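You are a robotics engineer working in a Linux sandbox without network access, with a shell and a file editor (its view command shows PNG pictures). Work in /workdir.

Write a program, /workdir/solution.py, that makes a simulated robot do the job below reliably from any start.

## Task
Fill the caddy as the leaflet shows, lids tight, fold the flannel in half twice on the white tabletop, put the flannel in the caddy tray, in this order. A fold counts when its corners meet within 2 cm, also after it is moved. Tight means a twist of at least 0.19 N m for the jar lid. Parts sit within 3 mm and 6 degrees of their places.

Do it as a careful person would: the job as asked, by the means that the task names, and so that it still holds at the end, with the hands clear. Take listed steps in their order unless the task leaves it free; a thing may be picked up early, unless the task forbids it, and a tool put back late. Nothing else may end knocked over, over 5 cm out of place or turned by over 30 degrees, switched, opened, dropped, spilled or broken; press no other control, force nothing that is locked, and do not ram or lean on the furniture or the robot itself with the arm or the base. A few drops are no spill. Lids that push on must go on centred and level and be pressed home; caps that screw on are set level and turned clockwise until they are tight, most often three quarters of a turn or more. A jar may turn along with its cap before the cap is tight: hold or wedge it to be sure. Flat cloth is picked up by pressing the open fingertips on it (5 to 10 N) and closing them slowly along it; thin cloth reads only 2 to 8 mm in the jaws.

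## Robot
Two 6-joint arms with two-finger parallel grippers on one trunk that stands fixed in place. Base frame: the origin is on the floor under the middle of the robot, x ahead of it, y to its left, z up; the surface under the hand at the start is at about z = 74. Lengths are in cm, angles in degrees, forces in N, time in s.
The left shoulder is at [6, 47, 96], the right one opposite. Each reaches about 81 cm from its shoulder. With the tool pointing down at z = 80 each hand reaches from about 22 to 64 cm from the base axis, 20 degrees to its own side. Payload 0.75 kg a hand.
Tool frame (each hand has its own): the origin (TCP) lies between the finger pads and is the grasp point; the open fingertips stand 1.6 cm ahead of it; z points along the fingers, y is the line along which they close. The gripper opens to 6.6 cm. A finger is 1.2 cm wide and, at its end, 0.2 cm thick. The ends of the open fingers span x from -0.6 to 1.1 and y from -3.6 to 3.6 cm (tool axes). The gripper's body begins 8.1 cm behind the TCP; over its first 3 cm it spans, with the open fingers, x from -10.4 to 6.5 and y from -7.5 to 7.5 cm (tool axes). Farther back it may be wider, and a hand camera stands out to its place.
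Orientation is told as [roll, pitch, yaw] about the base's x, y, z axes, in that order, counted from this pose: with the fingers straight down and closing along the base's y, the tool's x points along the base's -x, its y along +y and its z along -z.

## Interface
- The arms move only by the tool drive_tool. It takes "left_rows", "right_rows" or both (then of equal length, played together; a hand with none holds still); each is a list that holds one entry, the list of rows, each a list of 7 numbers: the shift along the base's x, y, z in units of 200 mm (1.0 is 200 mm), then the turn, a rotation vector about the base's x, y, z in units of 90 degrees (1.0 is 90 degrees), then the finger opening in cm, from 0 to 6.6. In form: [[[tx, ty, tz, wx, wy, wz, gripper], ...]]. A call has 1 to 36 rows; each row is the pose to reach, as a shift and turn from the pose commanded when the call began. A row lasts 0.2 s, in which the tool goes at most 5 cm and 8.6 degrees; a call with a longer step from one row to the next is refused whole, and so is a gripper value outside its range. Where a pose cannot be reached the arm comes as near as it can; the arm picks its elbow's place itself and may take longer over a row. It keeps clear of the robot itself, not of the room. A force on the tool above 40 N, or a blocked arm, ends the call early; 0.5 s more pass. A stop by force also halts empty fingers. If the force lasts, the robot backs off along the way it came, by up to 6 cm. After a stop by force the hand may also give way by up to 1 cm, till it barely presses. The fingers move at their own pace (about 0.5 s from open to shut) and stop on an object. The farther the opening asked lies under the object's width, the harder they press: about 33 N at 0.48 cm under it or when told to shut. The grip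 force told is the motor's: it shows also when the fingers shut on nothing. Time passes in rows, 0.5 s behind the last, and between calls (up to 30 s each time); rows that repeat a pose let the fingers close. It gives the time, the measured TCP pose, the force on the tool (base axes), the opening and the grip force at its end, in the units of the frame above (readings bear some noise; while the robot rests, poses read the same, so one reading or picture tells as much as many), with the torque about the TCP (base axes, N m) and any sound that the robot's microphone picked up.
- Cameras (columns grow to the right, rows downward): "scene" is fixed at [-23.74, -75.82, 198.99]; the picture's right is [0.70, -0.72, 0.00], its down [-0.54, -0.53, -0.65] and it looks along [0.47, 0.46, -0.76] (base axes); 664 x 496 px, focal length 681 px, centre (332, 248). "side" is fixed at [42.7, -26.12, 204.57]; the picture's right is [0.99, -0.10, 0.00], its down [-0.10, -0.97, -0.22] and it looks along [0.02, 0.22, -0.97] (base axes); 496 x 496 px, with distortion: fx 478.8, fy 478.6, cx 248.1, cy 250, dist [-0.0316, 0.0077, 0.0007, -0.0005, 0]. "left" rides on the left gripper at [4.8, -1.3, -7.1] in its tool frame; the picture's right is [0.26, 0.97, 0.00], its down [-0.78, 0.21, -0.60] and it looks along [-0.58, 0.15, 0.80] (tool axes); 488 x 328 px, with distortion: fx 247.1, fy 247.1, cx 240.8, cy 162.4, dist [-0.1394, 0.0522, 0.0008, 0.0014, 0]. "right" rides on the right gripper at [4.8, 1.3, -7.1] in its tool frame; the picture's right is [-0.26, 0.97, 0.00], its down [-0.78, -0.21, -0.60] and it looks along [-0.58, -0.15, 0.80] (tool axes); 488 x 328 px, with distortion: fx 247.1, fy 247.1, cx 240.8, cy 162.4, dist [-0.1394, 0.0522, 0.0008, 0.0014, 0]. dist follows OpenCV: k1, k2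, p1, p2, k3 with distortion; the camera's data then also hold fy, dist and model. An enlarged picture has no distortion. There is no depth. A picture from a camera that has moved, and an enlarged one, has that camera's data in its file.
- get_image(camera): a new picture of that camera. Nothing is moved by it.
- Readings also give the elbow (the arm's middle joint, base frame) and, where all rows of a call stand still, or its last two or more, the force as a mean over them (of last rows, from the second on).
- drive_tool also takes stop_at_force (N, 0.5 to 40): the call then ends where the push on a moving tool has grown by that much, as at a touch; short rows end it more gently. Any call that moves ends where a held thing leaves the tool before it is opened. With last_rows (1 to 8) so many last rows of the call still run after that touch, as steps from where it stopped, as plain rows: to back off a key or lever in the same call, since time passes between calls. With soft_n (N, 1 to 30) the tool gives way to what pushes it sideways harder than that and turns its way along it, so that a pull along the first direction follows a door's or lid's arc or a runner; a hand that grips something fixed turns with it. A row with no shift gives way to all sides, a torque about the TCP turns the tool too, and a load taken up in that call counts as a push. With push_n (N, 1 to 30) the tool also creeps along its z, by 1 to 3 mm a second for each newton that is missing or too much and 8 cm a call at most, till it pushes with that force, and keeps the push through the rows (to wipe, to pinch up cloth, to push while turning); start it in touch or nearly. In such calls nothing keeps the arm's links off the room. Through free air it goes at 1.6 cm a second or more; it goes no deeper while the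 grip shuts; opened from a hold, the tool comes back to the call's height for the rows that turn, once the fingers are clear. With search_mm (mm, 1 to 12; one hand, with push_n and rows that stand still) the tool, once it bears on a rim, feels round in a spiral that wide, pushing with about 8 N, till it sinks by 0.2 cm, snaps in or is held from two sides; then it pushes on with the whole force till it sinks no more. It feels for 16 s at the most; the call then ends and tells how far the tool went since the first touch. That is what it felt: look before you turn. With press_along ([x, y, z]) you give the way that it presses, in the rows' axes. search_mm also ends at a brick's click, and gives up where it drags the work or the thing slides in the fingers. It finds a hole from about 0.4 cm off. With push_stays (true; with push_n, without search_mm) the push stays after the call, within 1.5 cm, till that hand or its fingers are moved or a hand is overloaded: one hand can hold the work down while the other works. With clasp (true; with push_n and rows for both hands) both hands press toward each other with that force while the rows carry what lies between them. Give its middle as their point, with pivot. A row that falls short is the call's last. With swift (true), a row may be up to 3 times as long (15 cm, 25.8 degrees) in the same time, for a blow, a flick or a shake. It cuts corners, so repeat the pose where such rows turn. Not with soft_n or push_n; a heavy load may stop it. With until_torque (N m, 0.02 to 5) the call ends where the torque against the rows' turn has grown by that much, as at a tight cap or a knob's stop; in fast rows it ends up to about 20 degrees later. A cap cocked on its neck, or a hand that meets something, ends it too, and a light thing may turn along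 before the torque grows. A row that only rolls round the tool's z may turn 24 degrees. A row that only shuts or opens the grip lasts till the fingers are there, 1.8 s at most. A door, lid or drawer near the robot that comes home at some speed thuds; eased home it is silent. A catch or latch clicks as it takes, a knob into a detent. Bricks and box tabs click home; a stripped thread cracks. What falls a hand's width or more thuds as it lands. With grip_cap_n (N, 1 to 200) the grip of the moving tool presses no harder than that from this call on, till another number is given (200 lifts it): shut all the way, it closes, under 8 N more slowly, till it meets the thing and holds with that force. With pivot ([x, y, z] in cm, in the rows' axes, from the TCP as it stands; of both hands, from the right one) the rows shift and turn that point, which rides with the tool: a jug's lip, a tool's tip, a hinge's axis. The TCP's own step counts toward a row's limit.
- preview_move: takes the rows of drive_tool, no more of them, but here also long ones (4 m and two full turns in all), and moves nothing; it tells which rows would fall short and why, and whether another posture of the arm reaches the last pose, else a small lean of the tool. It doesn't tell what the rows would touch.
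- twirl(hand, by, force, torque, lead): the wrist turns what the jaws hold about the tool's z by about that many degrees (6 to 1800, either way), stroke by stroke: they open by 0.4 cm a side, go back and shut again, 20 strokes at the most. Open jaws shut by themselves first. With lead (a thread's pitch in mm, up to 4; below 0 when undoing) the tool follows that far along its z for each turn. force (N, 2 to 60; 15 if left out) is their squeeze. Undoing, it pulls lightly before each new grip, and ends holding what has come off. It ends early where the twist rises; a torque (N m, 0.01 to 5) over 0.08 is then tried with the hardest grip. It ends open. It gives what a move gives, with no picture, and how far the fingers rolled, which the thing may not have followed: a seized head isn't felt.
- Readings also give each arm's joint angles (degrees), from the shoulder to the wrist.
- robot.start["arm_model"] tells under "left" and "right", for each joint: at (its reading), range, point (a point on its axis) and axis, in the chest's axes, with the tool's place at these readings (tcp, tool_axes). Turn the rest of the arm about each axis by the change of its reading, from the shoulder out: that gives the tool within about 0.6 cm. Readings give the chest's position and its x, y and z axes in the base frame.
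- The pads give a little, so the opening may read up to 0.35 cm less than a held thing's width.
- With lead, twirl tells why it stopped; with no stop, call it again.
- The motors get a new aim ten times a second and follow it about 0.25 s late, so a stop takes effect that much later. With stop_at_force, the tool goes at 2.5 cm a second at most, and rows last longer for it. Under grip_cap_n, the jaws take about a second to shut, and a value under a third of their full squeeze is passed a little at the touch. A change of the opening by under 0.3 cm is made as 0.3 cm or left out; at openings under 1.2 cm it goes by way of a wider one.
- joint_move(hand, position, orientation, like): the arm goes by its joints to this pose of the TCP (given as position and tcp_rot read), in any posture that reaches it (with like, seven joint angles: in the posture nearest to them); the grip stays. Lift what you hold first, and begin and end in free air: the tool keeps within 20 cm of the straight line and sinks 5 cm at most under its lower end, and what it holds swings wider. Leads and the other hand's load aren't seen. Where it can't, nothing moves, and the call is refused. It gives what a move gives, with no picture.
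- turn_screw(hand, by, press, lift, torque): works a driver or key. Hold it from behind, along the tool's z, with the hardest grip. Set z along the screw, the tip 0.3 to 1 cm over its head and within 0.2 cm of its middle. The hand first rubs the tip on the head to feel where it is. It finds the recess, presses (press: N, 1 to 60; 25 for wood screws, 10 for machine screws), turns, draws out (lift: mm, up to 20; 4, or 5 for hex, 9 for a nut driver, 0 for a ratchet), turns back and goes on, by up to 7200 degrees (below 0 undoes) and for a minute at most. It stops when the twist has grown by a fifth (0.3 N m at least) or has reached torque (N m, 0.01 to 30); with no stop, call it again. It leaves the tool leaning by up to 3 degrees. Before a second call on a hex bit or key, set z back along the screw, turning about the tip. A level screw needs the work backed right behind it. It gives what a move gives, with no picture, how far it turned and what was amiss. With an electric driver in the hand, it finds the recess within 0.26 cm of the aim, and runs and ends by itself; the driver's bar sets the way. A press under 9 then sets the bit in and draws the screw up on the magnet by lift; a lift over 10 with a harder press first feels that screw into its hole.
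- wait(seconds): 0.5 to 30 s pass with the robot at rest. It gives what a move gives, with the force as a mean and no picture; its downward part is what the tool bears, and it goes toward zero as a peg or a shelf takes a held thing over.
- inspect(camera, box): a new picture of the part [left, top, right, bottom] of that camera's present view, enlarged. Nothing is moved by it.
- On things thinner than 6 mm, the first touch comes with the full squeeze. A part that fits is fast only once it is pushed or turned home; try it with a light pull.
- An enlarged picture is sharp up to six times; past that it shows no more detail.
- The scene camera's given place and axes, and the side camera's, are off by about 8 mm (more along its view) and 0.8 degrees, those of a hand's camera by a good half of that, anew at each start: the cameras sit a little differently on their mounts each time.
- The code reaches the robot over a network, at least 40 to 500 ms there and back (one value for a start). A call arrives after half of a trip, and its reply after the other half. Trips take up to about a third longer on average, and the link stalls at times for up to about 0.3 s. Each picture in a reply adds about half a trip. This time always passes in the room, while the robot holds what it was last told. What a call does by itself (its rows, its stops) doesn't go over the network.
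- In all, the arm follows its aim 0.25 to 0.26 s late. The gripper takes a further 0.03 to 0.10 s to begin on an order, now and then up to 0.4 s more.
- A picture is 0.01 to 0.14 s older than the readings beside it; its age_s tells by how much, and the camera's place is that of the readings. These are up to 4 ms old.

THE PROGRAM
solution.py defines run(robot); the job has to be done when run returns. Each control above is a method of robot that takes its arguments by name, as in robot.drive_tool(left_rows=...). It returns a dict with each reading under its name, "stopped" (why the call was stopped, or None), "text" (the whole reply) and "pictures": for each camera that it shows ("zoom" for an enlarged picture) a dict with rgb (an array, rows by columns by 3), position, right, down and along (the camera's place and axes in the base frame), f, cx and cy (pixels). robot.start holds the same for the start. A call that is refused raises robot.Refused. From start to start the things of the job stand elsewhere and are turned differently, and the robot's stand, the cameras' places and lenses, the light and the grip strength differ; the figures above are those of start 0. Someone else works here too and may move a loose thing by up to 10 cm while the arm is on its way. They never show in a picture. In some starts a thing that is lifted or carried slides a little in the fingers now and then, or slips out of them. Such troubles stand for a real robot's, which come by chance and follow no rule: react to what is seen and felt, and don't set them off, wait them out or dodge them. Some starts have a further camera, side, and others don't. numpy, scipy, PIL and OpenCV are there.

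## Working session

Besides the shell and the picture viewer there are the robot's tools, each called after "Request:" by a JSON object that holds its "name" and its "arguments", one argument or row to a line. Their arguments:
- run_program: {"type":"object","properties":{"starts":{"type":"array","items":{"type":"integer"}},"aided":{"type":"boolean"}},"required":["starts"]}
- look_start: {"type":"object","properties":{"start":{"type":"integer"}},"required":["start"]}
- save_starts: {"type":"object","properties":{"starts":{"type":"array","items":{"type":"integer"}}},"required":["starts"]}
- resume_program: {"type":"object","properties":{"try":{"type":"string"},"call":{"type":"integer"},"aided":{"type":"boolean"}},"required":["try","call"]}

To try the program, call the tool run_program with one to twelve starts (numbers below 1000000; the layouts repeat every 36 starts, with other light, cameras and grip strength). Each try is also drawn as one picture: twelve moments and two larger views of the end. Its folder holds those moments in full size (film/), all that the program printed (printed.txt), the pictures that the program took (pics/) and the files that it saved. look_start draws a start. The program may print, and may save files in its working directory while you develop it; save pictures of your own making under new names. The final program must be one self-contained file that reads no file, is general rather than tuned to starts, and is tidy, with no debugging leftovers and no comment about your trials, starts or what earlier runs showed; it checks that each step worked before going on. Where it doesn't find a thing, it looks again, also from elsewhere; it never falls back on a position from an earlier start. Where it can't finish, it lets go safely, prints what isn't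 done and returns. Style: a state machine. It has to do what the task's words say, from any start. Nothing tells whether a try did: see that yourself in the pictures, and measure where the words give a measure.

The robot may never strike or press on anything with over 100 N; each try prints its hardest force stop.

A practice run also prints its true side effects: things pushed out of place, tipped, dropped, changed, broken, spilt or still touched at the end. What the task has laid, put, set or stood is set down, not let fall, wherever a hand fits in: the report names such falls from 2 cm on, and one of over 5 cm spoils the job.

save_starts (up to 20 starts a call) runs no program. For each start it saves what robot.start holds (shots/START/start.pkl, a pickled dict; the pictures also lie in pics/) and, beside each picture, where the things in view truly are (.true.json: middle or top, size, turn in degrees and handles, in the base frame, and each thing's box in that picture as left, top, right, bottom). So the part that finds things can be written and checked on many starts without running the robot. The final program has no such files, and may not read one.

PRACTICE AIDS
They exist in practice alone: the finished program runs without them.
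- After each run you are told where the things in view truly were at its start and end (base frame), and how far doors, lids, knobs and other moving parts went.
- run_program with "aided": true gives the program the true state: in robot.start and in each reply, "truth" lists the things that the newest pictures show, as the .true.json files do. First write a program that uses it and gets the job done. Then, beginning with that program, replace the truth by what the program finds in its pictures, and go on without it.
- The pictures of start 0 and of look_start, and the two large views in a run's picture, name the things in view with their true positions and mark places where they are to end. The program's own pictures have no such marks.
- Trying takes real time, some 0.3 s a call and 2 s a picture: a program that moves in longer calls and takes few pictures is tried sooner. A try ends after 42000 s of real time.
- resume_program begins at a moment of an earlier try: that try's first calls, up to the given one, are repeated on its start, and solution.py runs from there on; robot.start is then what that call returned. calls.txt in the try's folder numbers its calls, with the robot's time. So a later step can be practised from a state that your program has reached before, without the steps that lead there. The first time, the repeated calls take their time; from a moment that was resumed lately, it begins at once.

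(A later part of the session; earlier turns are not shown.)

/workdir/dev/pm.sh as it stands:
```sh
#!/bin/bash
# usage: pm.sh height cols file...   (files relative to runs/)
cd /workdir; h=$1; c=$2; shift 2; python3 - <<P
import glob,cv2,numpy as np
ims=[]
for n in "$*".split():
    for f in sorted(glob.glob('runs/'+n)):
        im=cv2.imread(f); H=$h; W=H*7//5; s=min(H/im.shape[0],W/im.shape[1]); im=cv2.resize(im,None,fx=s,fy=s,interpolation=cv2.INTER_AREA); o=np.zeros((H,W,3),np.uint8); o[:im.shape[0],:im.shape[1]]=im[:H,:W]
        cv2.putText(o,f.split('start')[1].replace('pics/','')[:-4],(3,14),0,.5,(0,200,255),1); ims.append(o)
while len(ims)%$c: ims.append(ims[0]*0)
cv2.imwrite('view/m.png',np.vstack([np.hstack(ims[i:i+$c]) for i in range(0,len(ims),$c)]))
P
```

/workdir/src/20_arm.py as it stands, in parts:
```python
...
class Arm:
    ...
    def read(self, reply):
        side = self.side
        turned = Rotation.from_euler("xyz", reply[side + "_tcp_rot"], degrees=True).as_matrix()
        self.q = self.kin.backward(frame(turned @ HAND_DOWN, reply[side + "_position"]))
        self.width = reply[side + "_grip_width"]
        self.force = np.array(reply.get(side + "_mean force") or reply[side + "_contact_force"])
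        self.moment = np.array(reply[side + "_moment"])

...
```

```bash
cd /workdir && cat src/40_eyes.py; sed -n 1,117p src/55_scout.py; head -14 runs/172_start10045/debug.txt | cut -c1-160; grep "seated\|^low\|enter" runs/172_start10045/debug.txt | head -8 | cut -c1-200; for d in runs/16[12]_* runs/172_*; do grep misfit $d/debug.txt | tail -1 | python3 -c "
import sys,re; l=sys.stdin.read(); v=[float(x) for x in l.split('[')[1].split(']')[0].split()]; print('%s:%.1f'%('$d'[-2:],max(v)),end=' ')"; done
```

```text
# ---------------------------------------------------------------- cameras and calibration

# Sections of a finger from its tip backward: z, lowest and highest x, thickness along y (tool axes).
FINGER = np.array([(1.6, -0.6, 0.62, 0.25), (-3.2, -1.0, 1.65, 2.4), (-4.3, -1.5, 2.2, 3.4), (-6.4, -1.5, 2.2, 4.2)])


def finger_points(width):
    """Corners of the fingers' convex pieces, in the tool frame."""
    return [np.array([(x, side * (width / 2 + y), z) for z, low, high, thick in FINGER[k:k + 2]
                      for x in (low, high) for y in (0, thick)])
            for side in (-1, 1) for k in range(len(FINGER) - 1)]


Sighting = namedtuple("Sighting", "arm q view relative weight")


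class Eyes:
    """Takes pictures, and keeps arms, cameras and caddy in one common frame."""

    ARM_SPREAD = np.array([1.2, 0.5, 0.5, 2.5, 2.5, 2.5, 0.35, 0.35, 0.4, 0.35, 0.35, 0.35])

    def __init__(self, rig):
        self.rig = rig
        pictures = rig.robot.start["pictures"]
        self.arms = {arm.side: arm for arm in rig.arms}
        self.lenses = {name: View(picture, given_pose(picture), np.ones(3)) for name, picture in pictures.items()}
        self.white = {name: white_of(picture["rgb"]) for name, picture in pictures.items()}
        self.fixed = {name: given_pose(pictures[name]) for name in pictures if name not in self.arms}
        self.errors = np.zeros(24)
        self.sightings = []
        self.caddy = None

    def camera_pose(self, camera):
        arm = self.arms.get(camera)
        return arm.pose @ arm.mount if arm else self.fixed[camera]

    def look(self, camera, at=None, radius=0.0):
        """A new picture; given a point and a radius, enlarged to show that ball."""
        box = None if at is None else self.box(camera, at, radius)
        if box:
            picture = self.rig.robot.inspect(camera=camera, box=box)["pictures"]["zoom"]
        else:
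            picture = self.rig.robot.get_image(camera=camera)["pictures"][camera]
        arm = self.arms.get(camera)
        if arm:
            arm.q = arm.kin.backward(given_pose(picture) @ inverse(arm.given_mount))
        view = View(picture, self.camera_pose(camera), self.white[camera])
        if arm:
            for finger in finger_points(arm.width):
                view.hide(carry(arm.pose, finger))
        return view

    def box(self, camera, at, radius):
        lens = self.lenses[camera]
        local = carry(inverse(self.camera_pose(camera)), at)
        half = max(lens.focal[0] * radius / max(local[2], 1.0), lens.size[1] / 12)
        if half > 0.45 * lens.size[1]:
            return None
        middle = np.clip(lens.image_of(local), half, lens.size - half)
        return [int(v) for v in (*(middle - half), *(middle + half))]

    def note(self, arm, q, view, doubt):
        """Keep what a picture of the caddy, taken at these joint angles, tells about the arm."""
        view.pose = arm.pose_at(q) @ arm.mount
        fit = sight_caddy(view, self.caddy, doubt)
        dbg('calib', arm.side, arm.pose_at(q)[:3, 3], doubt, fit.support, fit.count)  #dbg
        if fit.support > 0.6 and fit.count > 60:
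            noise = np.linalg.inv(fit.information + 1e-2 * np.eye(6)) + np.diag([0.02] * 3 + [0.04] * 3) ** 2
            self.sightings.append(Sighting(arm, q, view, inverse(view.pose) @ fit.pose,
                                           np.linalg.cholesky(np.linalg.inv(noise)).T))
            self.adjust()

    def count(self, arm):
        return sum(seen.arm is arm for seen in self.sightings)

    def drop_odd(self):
        """Leave out the sightings that are at odds with the others, and return them."""
        misfits = length(self.residuals(np.concatenate([self.errors, table_values(self.caddy)])))
        odd = [self.sightings.pop(k) for k in np.flatnonzero(misfits > 5.0)[::-1]]
        self.adjust()
        return odd

    def reconcile(self):
        """An odd picture may have been fitted to a wrong edge: fit it anew from where the others put the caddy."""
        for seen in self.drop_odd():
            self.note(seen.arm, seen.q, seen.view, 0.0)
        self.drop_odd()

    def residuals(self, values):
        result = []
        for seen in self.sightings:
            arm = seen.arm
            errors = values[:12] if arm is self.rig.left else values[12:24]
            camera = arm.kin.forward(seen.q + np.radians(errors[:6])) @ arm.given_mount @ nudge(errors[6:])
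            off = inverse(camera @ seen.relative) @ table_pose(*values[24:])
            result.append(seen.weight @ np.append(off[:3, 3], np.degrees(cv2.Rodrigues(off[:3, :3])[0])))
        return np.reshape(result, (-1, 6))

    def adjust(self):
        """Fit joint zeros, camera mounts and the caddy's stand to all sightings."""
        first = np.concatenate([self.errors, table_values(self.caddy)])
        middle = np.where(np.arange(len(first)) < 24, 0.0, first)
        spread = np.concatenate([self.ARM_SPREAD, self.ARM_SPREAD, [3.0, 3.0, 6.0]])

        def cost(values):
            off = self.residuals(values)
            off = off / (1 + (length(off)[:, None] / 4) ** 2) ** 0.25
            return np.append(off, (values - middle) / spread)

        values = least_squares(cost, first, x_scale=spread, max_nfev=12).x
        self.errors, self.caddy = values[:24], table_pose(*values[24:])
        for arm, errors in zip(self.rig.arms, self.errors.reshape(2, 12)):
            arm.zero, arm.mount = np.radians(errors[:6]), arm.given_mount @ nudge(errors[6:])
        dbg('misfit', length(self.residuals(values)), values[24:])  #dbg


def aim_camera(arm, rotation, target, distance, ahead=0.25):
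    """The hand's pose at which its camera sees the target ahead of the fingertips."""
    sight = rotation @ arm.mount[:3, :3] @ unit(np.array([0.0, -ahead, 1.0]))
    return frame(rotation, target - distance * sight - rotation @ arm.mount[:3, 3])


def calibration_poses(arm, caddy, count):
    """Poses that show the caddy to the hand's camera and differ as much as can be."""
    target, poses = carry(caddy, [0.0, -3.0, 2.0]), []
    outward = arm.bearing(target)
    near = arm.side == "right"
    for yaw in np.radians(np.arange(-100, 101, 20)) + outward:
        for lean in np.radians([0, 15, 30] if near else [0, 15, 30, 45]):
            for way in np.radians([-120, -60, 0, 60, 120] if lean else [0]) + outward:
                for distance in (22, 28, 36) if near else range(30, 65, 5):
                    pose = aim_camera(arm, hand_rotation(yaw, lean, way), target, distance)
                    x, y, z = pose[:3, 3] - TABLE_Z * UP
                    q = arm.joints_for(pose)
                    if (arm.reaches(pose, 40) and 15 < z < 32 and 20 < x < 44 + 0.3 * z and abs(q[3]) < 0.8
                            and abs(q[5]) < 2.2 and pose[2, 0] > -0.2):
                        poses.append((q * [0.5, 1, 1, 2, 2, 1], pose))
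    joints = np.array([q for q, _ in poses])
    chosen = [int(length(joints - joints.mean(0)).argmin())]
    while len(chosen) < count:
        chosen.append(int(length(joints[:, None] - joints[chosen]).min(1).argmax()))
    return [poses[k][1] for k in chosen[:1] + sorted(chosen[1:], key=lambda k: joints[k, 5])]
# ---------------------------------------------------------------- looking for things

class Scout:
    """Moves the cameras about to calibrate the arms and to find caddy and parts."""

    TRAVEL_Z = TABLE_Z + 14.5

    def __init__(self, rig, eyes, bench):
        self.rig, self.eyes, self.bench = rig, eyes, bench

    def travel(self, arm, goal, level=TRAVEL_Z, grip=None, pace=4.0):
        """Go to a pose, passing over the things with the TCP no lower than that level."""
        ends = [arm.drawn_in(shifted(pose, max(level - pose[2, 3], 0) * UP)) for pose in (arm.pose, goal)]
        goals = ends[:1] * bool(arm.place[2] < level - 0.5) + ends[1:] + [goal] * bool(goal[2, 3] < level)
        self.rig.move(arm, *goals, pace=pace, grip=grip)

    def park(self, arm):
        """Take a hand out of the other one's way."""
        place = np.array([30.0, 42.0, 102.0] if arm is self.rig.left else [28.0, -50.0, 102.0])
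        if length(arm.place - place) > 3 and arm.place[1] * np.sign(place[1]) < 32:
            self.travel(arm, frame(hand_rotation(arm.bearing(place)), place), pace=4.5)

    def hover(self, arm, x, y, height):
        """Bring the camera as near above a point of the table as the arm gets; False if it cannot."""
        yaw = math.radians(-15 if arm is self.rig.left else 15)
        target = np.array([x, y, TABLE_Z])
        for lean in np.radians([0, 10, 20, 30, 40]):
            pose = aim_camera(arm, hand_rotation(yaw, lean, arm.bearing(target)), target, height + 8.0, 0.36)
            if arm.reaches(pose, 36) and self.bench.room_gap(pose) > 0:
                if abs(y) < 25 or y * arm.kin.shoulder[1] < 0:
                    self.park(self.rig.other(arm))
                self.travel(arm, pose, pace=4.5)
                return True
        return False

    def overlook(self, arm, x, y, height=28.0):
        return self.eyes.look(arm.side) if self.hover(arm, x, y, height) else None

    def update(self, view, best):
        """Enter the parts that the picture shows better than best ({part: merit}) tells."""
        for part in PARTS:
            fit = None if part in self.bench.seated else self.bench.detect(view, part)
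            if fit and merit(fit) > best.get(part, 0):
                best[part] = merit(fit)
                self.bench.put(part, fit.pose[:3, 3])

    def survey(self, wanted=PARTS):
        """Look over the table until the wanted parts are found, and chart it anew."""
        left, right = self.rig.arms
        self.bench.sharpness[:] = 0
        best = {}
        lookouts = [(right, 27, -5), (right, 42, -5), (left, 27, 18), (left, 30, 42), (left, 41, 36), (left, 53, 33),
                    (left, 50, 50), (left, 36, 54), (left, 24, 34), (left, 48, 18), (left, 60, 42), (right, 28, -25),
                    (right, 54, -15)]
        for count, (arm, x, y) in enumerate(lookouts):
            if count >= 6 and all(part in best for part in wanted):
                break
            view = self.overlook(arm, x, y)
            if view:
                self.bench.chart(view)
                self.update(view, best)
                dbg('survey', arm.side, x, y, {p.name: round(m, 1) for p, m in best.items()})  #dbg
        missing = [part.name for part in wanted if part not in best]
        if missing:
            raise Trouble("not found: " + ", ".join(missing))

    def locate(self, arm, part):
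        """Look from above where the part was last seen; failing that, everywhere."""
        best = {}
        view = self.overlook(arm, *self.bench.loose[part][:2], 20.0) if part in self.bench.loose else None
        if view:
            self.update(view, best)
        if part not in best:
            self.survey([part])

    def caddy_view(self, view, guess, least=35):
        """Take the caddy's stand from a picture, if that many of its edges pin it down near the guess."""
        last, self.eyes.caddy = self.eyes.caddy, guess
        self.bench.hide_parts(view)
        fit = sight_caddy(view, guess, 4.0)
        dbg('caddy_view', fit.support, fit.count, table_values(fit.pose), fit.spread[[0, 1, 5]])  #dbg
        seen = (fit.support > 0.6 and fit.count > least and fit.spread[:2].max() < 0.6
                and angle_between(fit.pose[:3, 2], UP) < 7)
        self.eyes.caddy = table_pose(*table_values(fit.pose)) if seen else last
        return seen

    def caddy_unmoved(self, view):
        self.bench.hide_parts(view)
        fit = sight_caddy(view, self.eyes.caddy, 1.0)
        dbg('unmoved', fit.support, fit.count, fit.pose[:3, 3] - self.eyes.caddy[:3, 3])  #dbg
        return fit.support > 0.7 and fit.count > 12 and length(fit.pose[:2, 3] - self.eyes.caddy[:2, 3]) < 2.0

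    def find_caddy(self, look=None, least=90, aside=0.0):
        """Search for the caddy anywhere on the right hand's side of the table, aiming that far to its right."""
        arm, last = self.rig.right, self.eyes.caddy
        near = [] if last is None else [tuple(last[:2, 3])]
        for x, y in near + [(42, -28), (50, -22), (36, -36), (52, -36), (34, -18)]:
            if self.hover(arm, x, y - aside, 32.0):
                view = look() if look else self.eyes.look(arm.side)
                if self.caddy_view(view, search_caddy(view, last), least):
                    return
        raise Trouble("the caddy is not in sight")

    def calibrate(self):
        """Show the caddy to each hand's camera from many sides, and fit the arms to the pictures."""
        self.eyes.sightings = []
        self.find_caddy()
        for arm in (self.rig.right, self.rig.left):
            self.park(self.rig.other(arm))
            for pose in calibration_poses(arm, self.eyes.caddy, 8):
                self.rig.move(arm, pose, pace=4.5)
                radius, doubt = (26.0, 9.0) if self.eyes.count(arm) < 2 else (21.0, 5.0)
                view = self.eyes.look(arm.side, carry(self.eyes.caddy, 2 * UP), radius)
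                self.eyes.note(arm, arm.q.copy(), view, doubt)
            self.eyes.reconcile()
            if self.eyes.count(arm) < 6 or self.eyes.count(self.rig.right) < 6:
                raise Trouble("the pictures of the caddy do not agree")
caddy_view 0.94 140 [  44.65  -30.18 -102.88] [0.04 0.05 0.24]
calib right [ 33.02 -31.16 102.08] 9.0 0.88 166
misfit [0.39] [  42.69  -30.   -103.02]
calib right [ 33.64 -39.3   91.1 ] 9.0 0.91 385
misfit [0.56 0.34] [  43.13  -29.91 -101.06]
calib right [ 43.76 -34.99  94.74] 5.0 0.99 160
misfit [0.78 0.41 0.51] [  42.85  -29.78 -100.38]
calib right [ 45.95 -23.48 102.59] 5.0 0.9 163
misfit [0.76 0.87 1.08 1.72] [  42.82  -29.76 -100.66]
calib right [ 45.71 -41.54 100.49] 5.0 0.98 176
misfit [0.74 1.52 0.72 2.1  1.49] [  42.72  -29.75 -100.37]
calib right [ 41.45 -33.22  89.05] 5.0 0.93 241
misfit [0.76 1.66 0.49 2.11 1.57 0.72] [  42.73  -29.75 -100.31]
calib right [ 49.99 -29.32  93.75] 5.0 0.93 170
low [0.32 0.18 0.13 0.07 0.18 0.01] [0.04 0.04 0.06 0.25 0.18 0.24] 0.98 64
enter jar 0.03 0.15 [ 0.08  0.04 -0.65] [2.2 1.  3.2]
low [0.34 0.18 0.09 0.08 0.09 0.06] [0.08 0.05 0.09 0.24 0.18 0.17] 0.94 89
seated jar [-0.19 -0.15  0.67] [ 2.54 -3.77] [0.1  0.09 0.06 0.91 0.9 ] 0.49 74
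low [0.33 0.18 0.09 0.08 0.08 0.06] [0.08 0.05 0.09 0.23 0.18 0.17] 0.94 91
seated jar [-0.18 -0.16  0.68] [ 2.34 -3.68] [0.1  0.09 0.06 0.93 0.89] 0.49 74
low [0.32 0.19 0.09 0.09 0.09 0.06] [0.08 0.05 0.09 0.23 0.18 0.17] 0.93 92
seated jar [-0.19 -0.17  0.68] [ 2.38 -3.71] [0.1  0.09 0.06 0.95 0.91] 0.5 75
21:2.9 22:3.6 23:3.9 24:1.8 25:2.7 26:2.0 27:2.9 28:3.3 29:3.1 30:2.4 31:3.5 32:4.2 33:3.7 34:1.9 35:1.6 36:2.2 37:2.6 38:2.8 39:2.3 40:3.0 41:3.0 42:2.8 43:3.4 44:2.7 45:3.1 46:1.9 47:2.0 48:2.4 49:1.8 50:2.8 51:2.1 52:1.9 53:2.8 54:2.0 55:2.6 56:3.4 
```

```bash
cd /workdir && ls runs/172_start10045 | tr '\n' ' '; grep "^down" runs/172_start10045/debug.txt; cat runs/16[12]_*/debug.txt runs/172_*/debug.txt | grep "^seated" | python3 -c "
import sys,re,numpy as np,collections
np.set_printoptions(precision=2,suppress=True)
D=collections.defaultdict(list)
for l in sys.stdin:
    w=l.replace('[',' ').replace(']',' ').split(); v=np.array(w[2:],float); D[w[1]].append([np.hypot(*v[:2]),v[2],np.hypot(*v[3:5]),v[-2]])
for k,v in D.items(): v=np.array(v); print(k,len(v),'med',np.median(v,0),'xy',np.unique(v[:,0].round(2))[-3:],'z',np.unique(v[:,1])[-5:],'tilt',np.unique(v[:,2].round(1))[-4:],'sup',np.unique(v[:,3])[:4])
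"; dev/pm.sh 420 3 172_start10045/pics/08[0-2]_right.png 172_start10053/pics/1{29,3?,4?}_*.png | head
```

```text
001_pick_jar.jpg 001_pick_jar.pk 002_hold_jar.jpg 002_hold_jar.pk 003_hold_jar.jpg 003_hold_jar.pk 004_hold_jar.jpg 004_hold_jar.pk 005_caddy_.jpg 005_caddy_.pk 006_done_jar.jpg 006_done_jar.pk 007_caddy_.jpg 007_caddy_.pk 008_trouble_.jpg 008_trouble_.pk 009_trouble_.jpg 009_trouble_.pk 010_trouble_.jpg 010_trouble_.pk 011_done_jar.jpg 011_done_jar.pk 012_caddy_.jpg 012_caddy_.pk 013_trouble_.jpg 013_trouble_.pk 014_trouble_.jpg 014_trouble_.pk 015_trouble_.jpg 015_trouble_.pk 016_done_jar.jpg 016_done_jar.pk 017_caddy_.jpg 017_caddy_.pk 018_trouble_.jpg 018_trouble_.pk 019_trouble_.jpg 019_trouble_.pk 020_trouble_.jpg 020_trouble_.pk 021_done_jar.jpg 021_done_jar.pk 022_caddy_.jpg 022_caddy_.pk 023_trouble_.jpg 023_trouble_.pk 024_trouble_.jpg 024_trouble_.pk 025_trouble_.jpg 025_trouble_.pk 026_done_jar.jpg 026_done_jar.pk 027_caddy_.jpg 027_caddy_.pk 028_trouble_.jpg 028_trouble_.pk 029_trouble_.jpg 029_trouble_.pk 030_trouble_.jpg 030_trouble_.pk 031_done_jar.jpg 031_done_jar.pk 032_caddy_.jpg 032_caddy_.pk 033_trouble_.jpg 033_trouble_.pk 034_trouble_.jpg 034_trouble_.pk 035_trouble_.jpg 035_trouble_.pk calls.txt debug.txt film film.png log.pkl pics printed.txt solution.py down -0.06 0 [ 0.08 -0.03 -0.06] [ 1.3 -0.2 10. ]
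jar 39 med [0.09 0.08 1.32 0.87] xy [0.23 0.24 0.25] z [0.11 0.13 0.65 0.67 0.68] tilt [4.3 4.4 4.5 4.6] sup [0.49 0.5  0.51 0.53]
sieve 32 med [0.1  0.05 0.31 1.  ] xy [0.15 0.16 0.19] z [0.1  0.11 0.12 0.14 0.19] tilt [0.4 0.5 0.6 0.7] sup [1.]
lid 32 med [0.08 0.06 0.33 0.97] xy [0.1  0.11 0.12] z [0.06 0.07 0.11 0.12 0.14] tilt [0.4 0.5 0.6 0.7] sup [0.92 0.93 0.94 0.95]
bottle 31 med [0.07 0.18 0.67 0.97] xy [0.14 0.15 0.18] z [0.24 0.27 0.29 0.31 0.35] tilt [0.8 0.9 1.  1.2] sup [0.84 0.85 0.86 0.9 ]
cap 31 med [0.05 0.   0.27 1.  ] xy [0.09 0.1  0.2 ] z [0.04 0.05 0.06 0.07 0.14] tilt [0.2 0.3 0.4 0.5] sup [0.98 1.  ]
loupe 33 med [0.06 0.11 0.33 0.73] xy [0.13 0.15 0.27] z [0.17 0.18 0.2  0.21 0.23] tilt [0.6 0.7 0.8 1.5] sup [0.   0.07 0.34 0.39]
brush 35 med [ 0.05 -0.15  0.35  0.77] xy [0.08 0.1  0.11] z [-0.    0.01  0.08  0.1   0.29] tilt [0.5 0.6 0.7 0.9] sup [0.15 0.17 0.19 0.2 ]
```

View /workdir/view/m.png

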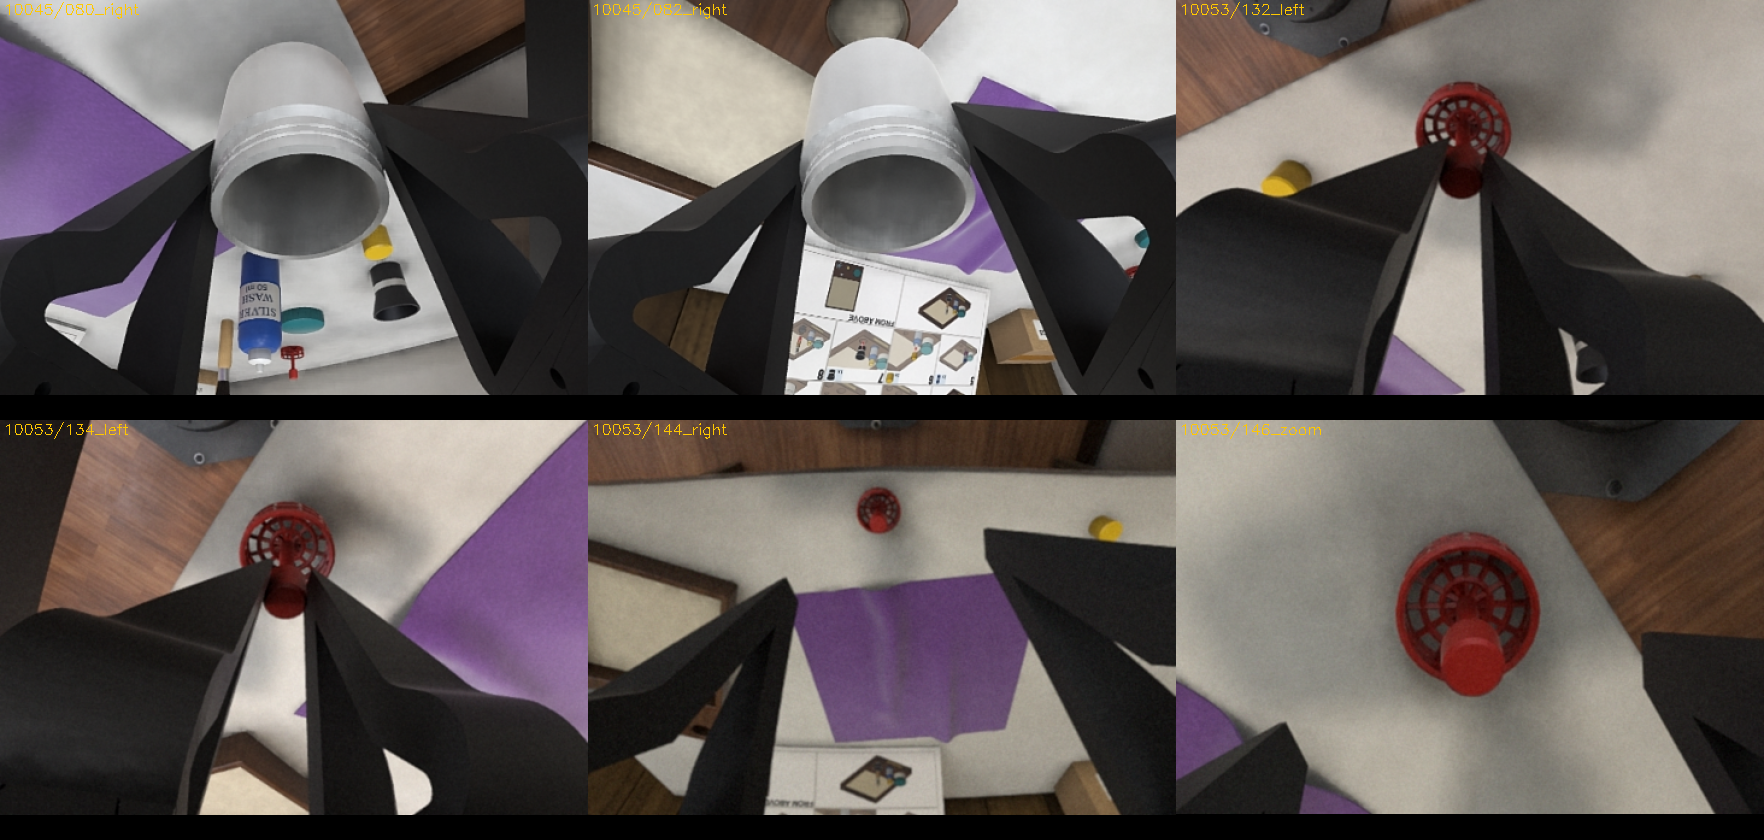

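```bash
cd /workdir && cat src/37_parts.py; sed -n '112,132p' runs/172_start10053/calls.txt | tr '\n' ';'; grep -n "TROUBLE 127" -B8 -A12 runs/172_start10053/debug.txt | cut -c1-220
```

```text
# ---------------------------------------------------------------- the loose parts

class Part:
    """A round part, described from the middle of its foot upward.

    Each entry of the profile is a radius, a height and the material of the
    surface up to the next entry (None where its look varies). The fingertips
    hold it at the height hold, where the jaws read width; between them it can
    swing about the height pivot.
    """

    def __init__(self, name, colour, hold, width, *profile):
        self.name, self.colour, self.hold, self.width = name, colour, hold, width
        self.radii, self.heights = np.array([entry[:2] for entry in profile], float).T
        self.heights += 1e-3 * np.arange(len(profile))
        self.materials = np.array([entry[2] or "?" for entry in profile[:-1]] + [""])
        self.radius, self.top = self.radii.max(), self.heights.max()
        self.pivot = self.heights[np.isclose(2 * self.radii, width)].max()
        levels = np.linspace(0, len(profile) - 1, 4 * len(profile) - 3)
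        rings = {(round(np.interp(k, range(len(profile)), self.radii), 1),
                  round(2 * np.interp(k, range(len(profile)), self.heights)) / 2) for k in levels}
        self.skin = np.vstack([with_height(circle(round(5 * r) + 4) * r, min(z, self.top)) for r, z in sorted(rings)])
        self.outline = np.vstack([with_height(circle(10) * 1.06 * r, z)
                                  for r, z in zip(self.radii, self.heights) if r > 0.5])

    def first_hit(self, eye, points):
        """For rays from the eye: where they meet the part (1 is at the point), and what material."""
        rise, way = np.diff(self.heights), (points - eye)[:, None]
        slope = np.diff(self.radii) / rise
        r0, r1 = self.radii[:-1] + slope * (eye[2] - self.heights[:-1]), slope * way[..., 2]
        a, b = (way[..., :2] ** 2).sum(-1) - r1 ** 2, way[..., :2] @ eye[:2] - r0 * r1
        square = b * b - a * (eye[:2] @ eye[:2] - r0 ** 2)
        far = (np.multiply.outer([-1, 1], np.sqrt(np.maximum(square, 0))) - b) / np.where(a == 0, 1e-9, a)
        share = (eye[2] + far * way[..., 2] - self.heights[:-1]) / rise
        far = np.where((square >= 0) & (share >= 0) & (share <= 1), far, np.inf).min(0)
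        return far.min(1), self.materials[np.where(np.isfinite(far.min(1)), far.argmin(1), -1)]

    def contours(self, eye):
        """Points, with their tangents, on the profile's circles and on the outlines of its walls."""
        points, along = [], []
        for k, (r, z) in enumerate(zip(self.radii, self.heights)):
            if r > 0.2:
                ring = circle(round(16 * r) + 16)
                points.append(with_height(ring * r, z))
                along.append(np.cross(UP, with_height(ring, 0.0)))
            if k and abs(z - self.heights[k - 1]) > 0.4:
                slope = (r - self.radii[k - 1]) / (z - self.heights[k - 1])
                cosine = (r + slope * (eye[2] - z)) / max(length(eye[:2]), 1e-6)
                for side in (-1, 1) if abs(cosine) < 1 else ():
                    out = toward(heading(eye) + side * math.acos(cosine))
                    ends = out * self.radii[k - 1:k + 1, None] + UP * self.heights[k - 1:k + 1, None]
                    line = np.linspace(*ends, round(3 * length(ends[1] - ends[0])) + 3)[1:-1]
                    points.append(line)
                    along.append(np.tile(unit(ends[1] - ends[0]), (len(line), 1)))
        return np.vstack(points), np.vstack(along)

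    def edges(self, view, pose, lowest=0.0):
        """The part's edges, from that height up, that this camera can see."""
        eye = carry(inverse(pose), view.eye)
        points, along = self.contours(eye)
        across, distance = unit(np.cross(along, points - eye)), length(points - eye)
        pixel = across * (distance / view.focal[0])[:, None]
        (inner, outer), further = ([self.first_hit(eye, points + side * step * pixel)[1] for side in (-1, 1)]
                                   for step in (0.2, 1.2))
        keep = (((self.first_hit(eye, points)[0] - 1) * distance > -0.1) & (inner != outer)
                & (inner == further[0]) & (outer == further[1]) & (inner != "?") & (outer != "?")
                & (points[:, 2] >= lowest))
        swap = inner == ""
        return Edges(points[keep], along[keep], np.where(swap[:, None], -across, across)[keep],
                     np.where(swap, outer, inner)[keep], np.where(swap, inner, outer)[keep])


JAR = Part("jar", "shade", 2.8, 5.2,
           (0, 0, "grey"), (2.52, 0, "grey"), (2.6, 0.1, "grey"), (2.6, 4.35, "white"), (2.42, 4.6, "grey"),
           (2.42, 5.6, "white"), (2.17, 5.6, "grey"), (2.17, 0.3, "grey"), (0, 0.3, None))
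SIEVE = Part("sieve", "red", 3.8, 1.36,
             (0, 0, "red"), (1.85, 0, "red"), (1.93, 1.4, "red"), (1.8, 1.47, "red"), (0.3, 0.3, "red"),
             (0.3, 3.45, "red"), (0.68, 3.45, "red"), (0.68, 4.6, "red"), (0.58, 4.7, "red"), (0, 4.7, None))
LID = Part("lid", "deep teal", 0.35, 5.6,
           (0, 0, "teal"), (2.8, 0, "teal"), (2.8, 1.4, "teal"), (2.7, 1.5, "teal"), (0, 1.5, None))
BOTTLE = Part("bottle", "deep blue", 4.6, 3.2,
              (0, 0, "blue"), (1.5, 0, "blue"), (1.6, 0.12, "blue"), (1.6, 2.9, None), (1.6, 5.9, "blue"),
              (1.6, 6.9, "blue"), (1.48, 7.25, "blue"), (1.15, 7.55, "blue"), (0.8, 7.6, "light"),
              (0.8, 8.3, "light"), (0.3, 8.3, "light"), (0.24, 9.0, "light"), (0, 9.0, None))
CAP = Part("cap", "deep yellow", 0.45, 2.2,
           (0, 0, "yellow"), (1.1, 0, "yellow"), (1.1, 1.78, "yellow"), (0.98, 1.9, "yellow"), (0, 1.9, None))
LOUPE = Part("loupe", "black", 3.2, 4.1,
             (0, 0, "slate"), (1.5, 0, "slate"), (1.5, 1.75, None), (1.5, 2.25, "slate"), (1.52, 2.4, "slate"),
             (2.05, 4.3, "slate"), (2.0, 4.4, "slate"), (1.85, 4.4, None), (0, 1.0, None))
BRUSH = Part("brush", "lit beech", 3.4, 1.6,
             (0, 0, "beech"), (0.7, 0, "beech"), (0.8, 0.15, "beech"), (0.8, 5.4, "beech"), (0.68, 5.85, None),
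             (0.66, 7.15, "black"), (0.82, 9.0, "black"), (0, 9.1, None))
PARTS = (JAR, SIEVE, LID, BOTTLE, CAP, LOUPE, BRUSH)


def colour_blobs(view, part):
    """Places of patches that have the part's colour and about its size; stout cores first, then the largest."""
    mask = (view.material(part.colour) * view.clear > 0.5).astype(np.uint8)
    span = max(3, round(0.8 * part.radius * view.focal[0] / max(view.eye[2] - TABLE_Z, 10.0)))
    whole, found = part.radius * (2 * part.top + math.pi * part.radius), []
    for patches in (cv2.morphologyEx(mask, cv2.MORPH_OPEN, cv2.getStructuringElement(cv2.MORPH_ELLIPSE, (span, span))),
                    cv2.morphologyEx(mask, cv2.MORPH_CLOSE, np.ones((3, 3), np.uint8))):
        _, _, stats, middles = cv2.connectedComponentsWithStats(patches)
        places = view.on_level(middles[1:], TABLE_Z + part.top / 2)
        areas = stats[1:, cv2.CC_STAT_AREA] * (length(places - view.eye) / view.focal[0]) ** 2
        found += [places[k] for k in np.argsort(-areas) if 0.02 * whole < areas[k] < 2.5 * whole
                  and all(length(places[k] - other) > 0.5 for other in found)]
    return found


def fit_standing(view, part, place, doubt, height_doubt=0.12):
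    """Fit the upright part near a place that is off by up to doubt cm."""
    pose = frame(None, place)
    reach = view.focal[0] * doubt / length(place + part.top / 2 * UP - view.eye)
    if reach > 8:
        middle = place + part.top / 2 * UP
        shift = best_shift(view, pose, part.edges(view, pose), reach)
        pose = shifted(pose, view.on_level(view.project(middle) + shift, middle[2]) - middle)
    reaches = [r for r in (12, 8, 5) if r < reach / 2] + [4, 3, 2]
    return fit_model([view], part.edges, lambda v: shifted(pose, v), [1.0, 1.0, height_doubt], reaches)


def convinces(fit, part, expected=False):
    """Whether enough of the part's edges were found; shadows easily pass for the white jar's."""
    return fit.support > (0.27 if expected else 0.58 if part is JAR else 0.42) and fit.count >= (60 if part is JAR else 15)


def merit(fit):
    return fit.support * fit.count ** 0.5
112 232.8 s drive_tool;113 234.5 s drive_tool;114 238.5 s drive_tool;115 242.8 s drive_tool;116 243.2 s get_image;117 247.3 s drive_tool;118 247.7 s inspect;119 249.3 s drive_tool;120 250.6 s drive_tool;121 252.2 s drive_tool;122 253.7 s drive_tool;123 255.6 s drive_tool;124 256.9 s drive_tool;125 258.5 s drive_tool;126 258.9 s get_image;127 262.9 s drive_tool;128 263.3 s get_image;129 263.9 s get_image;130 264.6 s get_image;131 266.9 s drive_tool;132 267.4 s get_image;69-gripped 1.24 0.03 [-0.04  0.08 -0.21]
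70-hold sieve 1.24 [-0.08 -0.02  0.06  0.09  0.12] [0.08 0.04 0.1  0.6  1.03] 0.95 42
71-hold sieve 1.24 [-0.02  0.    0.01  0.04  0.26] [0.08 0.04 0.1  0.59 1.06] 0.91 40
72-set_down 0.16 [ 1.9 -1.2 15.9]
73-pick right sieve [1.8  0.   1.16 0.16] fit [ 0.02 -0.04 -0.15] 0.89 55
74-gripped 1.24 0.06 [0.14 0.15 0.35]
75-hold sieve 1.24 [-0.09 -0.04  0.05  0.15  0.72] [0.07 0.04 0.09 0.56 0.81] 1.0 48
76-
77:TROUBLE 127 seat stopped in row 12 (right hand): the held thing left the tool; the commanded pose is now the measured one [(array([ 30.1 ,  41.7 , 102.53]), 2.94), (array([32.77, -9.75, 92.24]), 0.0)]
78-TRUE ring sieve [14.34 13.88  1.4 ] [35.7, -11.9, 75.4] 109 [72.4, 78.5]
79-survey right 27 -5 {'sieve': 4.2, 'lid': 9.4, 'cap': 7.6}
80-survey right 42 -5 {'sieve': 4.2, 'lid': 9.4, 'cap': 7.6, 'bottle': 7.3}
81-survey left 27 18 {'sieve': 4.2, 'lid': 9.4, 'cap': 7.6, 'bottle': 7.3}
82-survey left 30 42 {'sieve': 4.2, 'lid': 9.4, 'cap': 7.6, 'bottle': 7.3, 'loupe': 6.1, 'brush': 6.9}
83-survey left 41 36 {'sieve': 4.2, 'lid': 9.4, 'cap': 7.6, 'bottle': 7.3, 'loupe': 6.1, 'brush': 7.7}
84-survey left 53 33 {'sieve': 4.2, 'lid': 9.4, 'cap': 7.6, 'bottle': 8.8, 'loupe': 6.9, 'brush': 8.6}
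85-pick right sieve [1.8  0.   0.88 0.16] fit [0.33 0.01 0.33] 0.33 21
86-gripped 0.0 0.09 [-0.05 -0.17 -0.18]
87-
88-TROUBLE 153 seat the sieve is not in the jaws [(array([ 48.19,  33.17, 101.41]), 2.94), (array([ 35.36, -11.66,  79.55]), 0.0)]
89-TRUE ring sieve [14.34 13.88  1.4 ] [35.7, -11.9, 75.4] 109 [72.4, 78.5]
```

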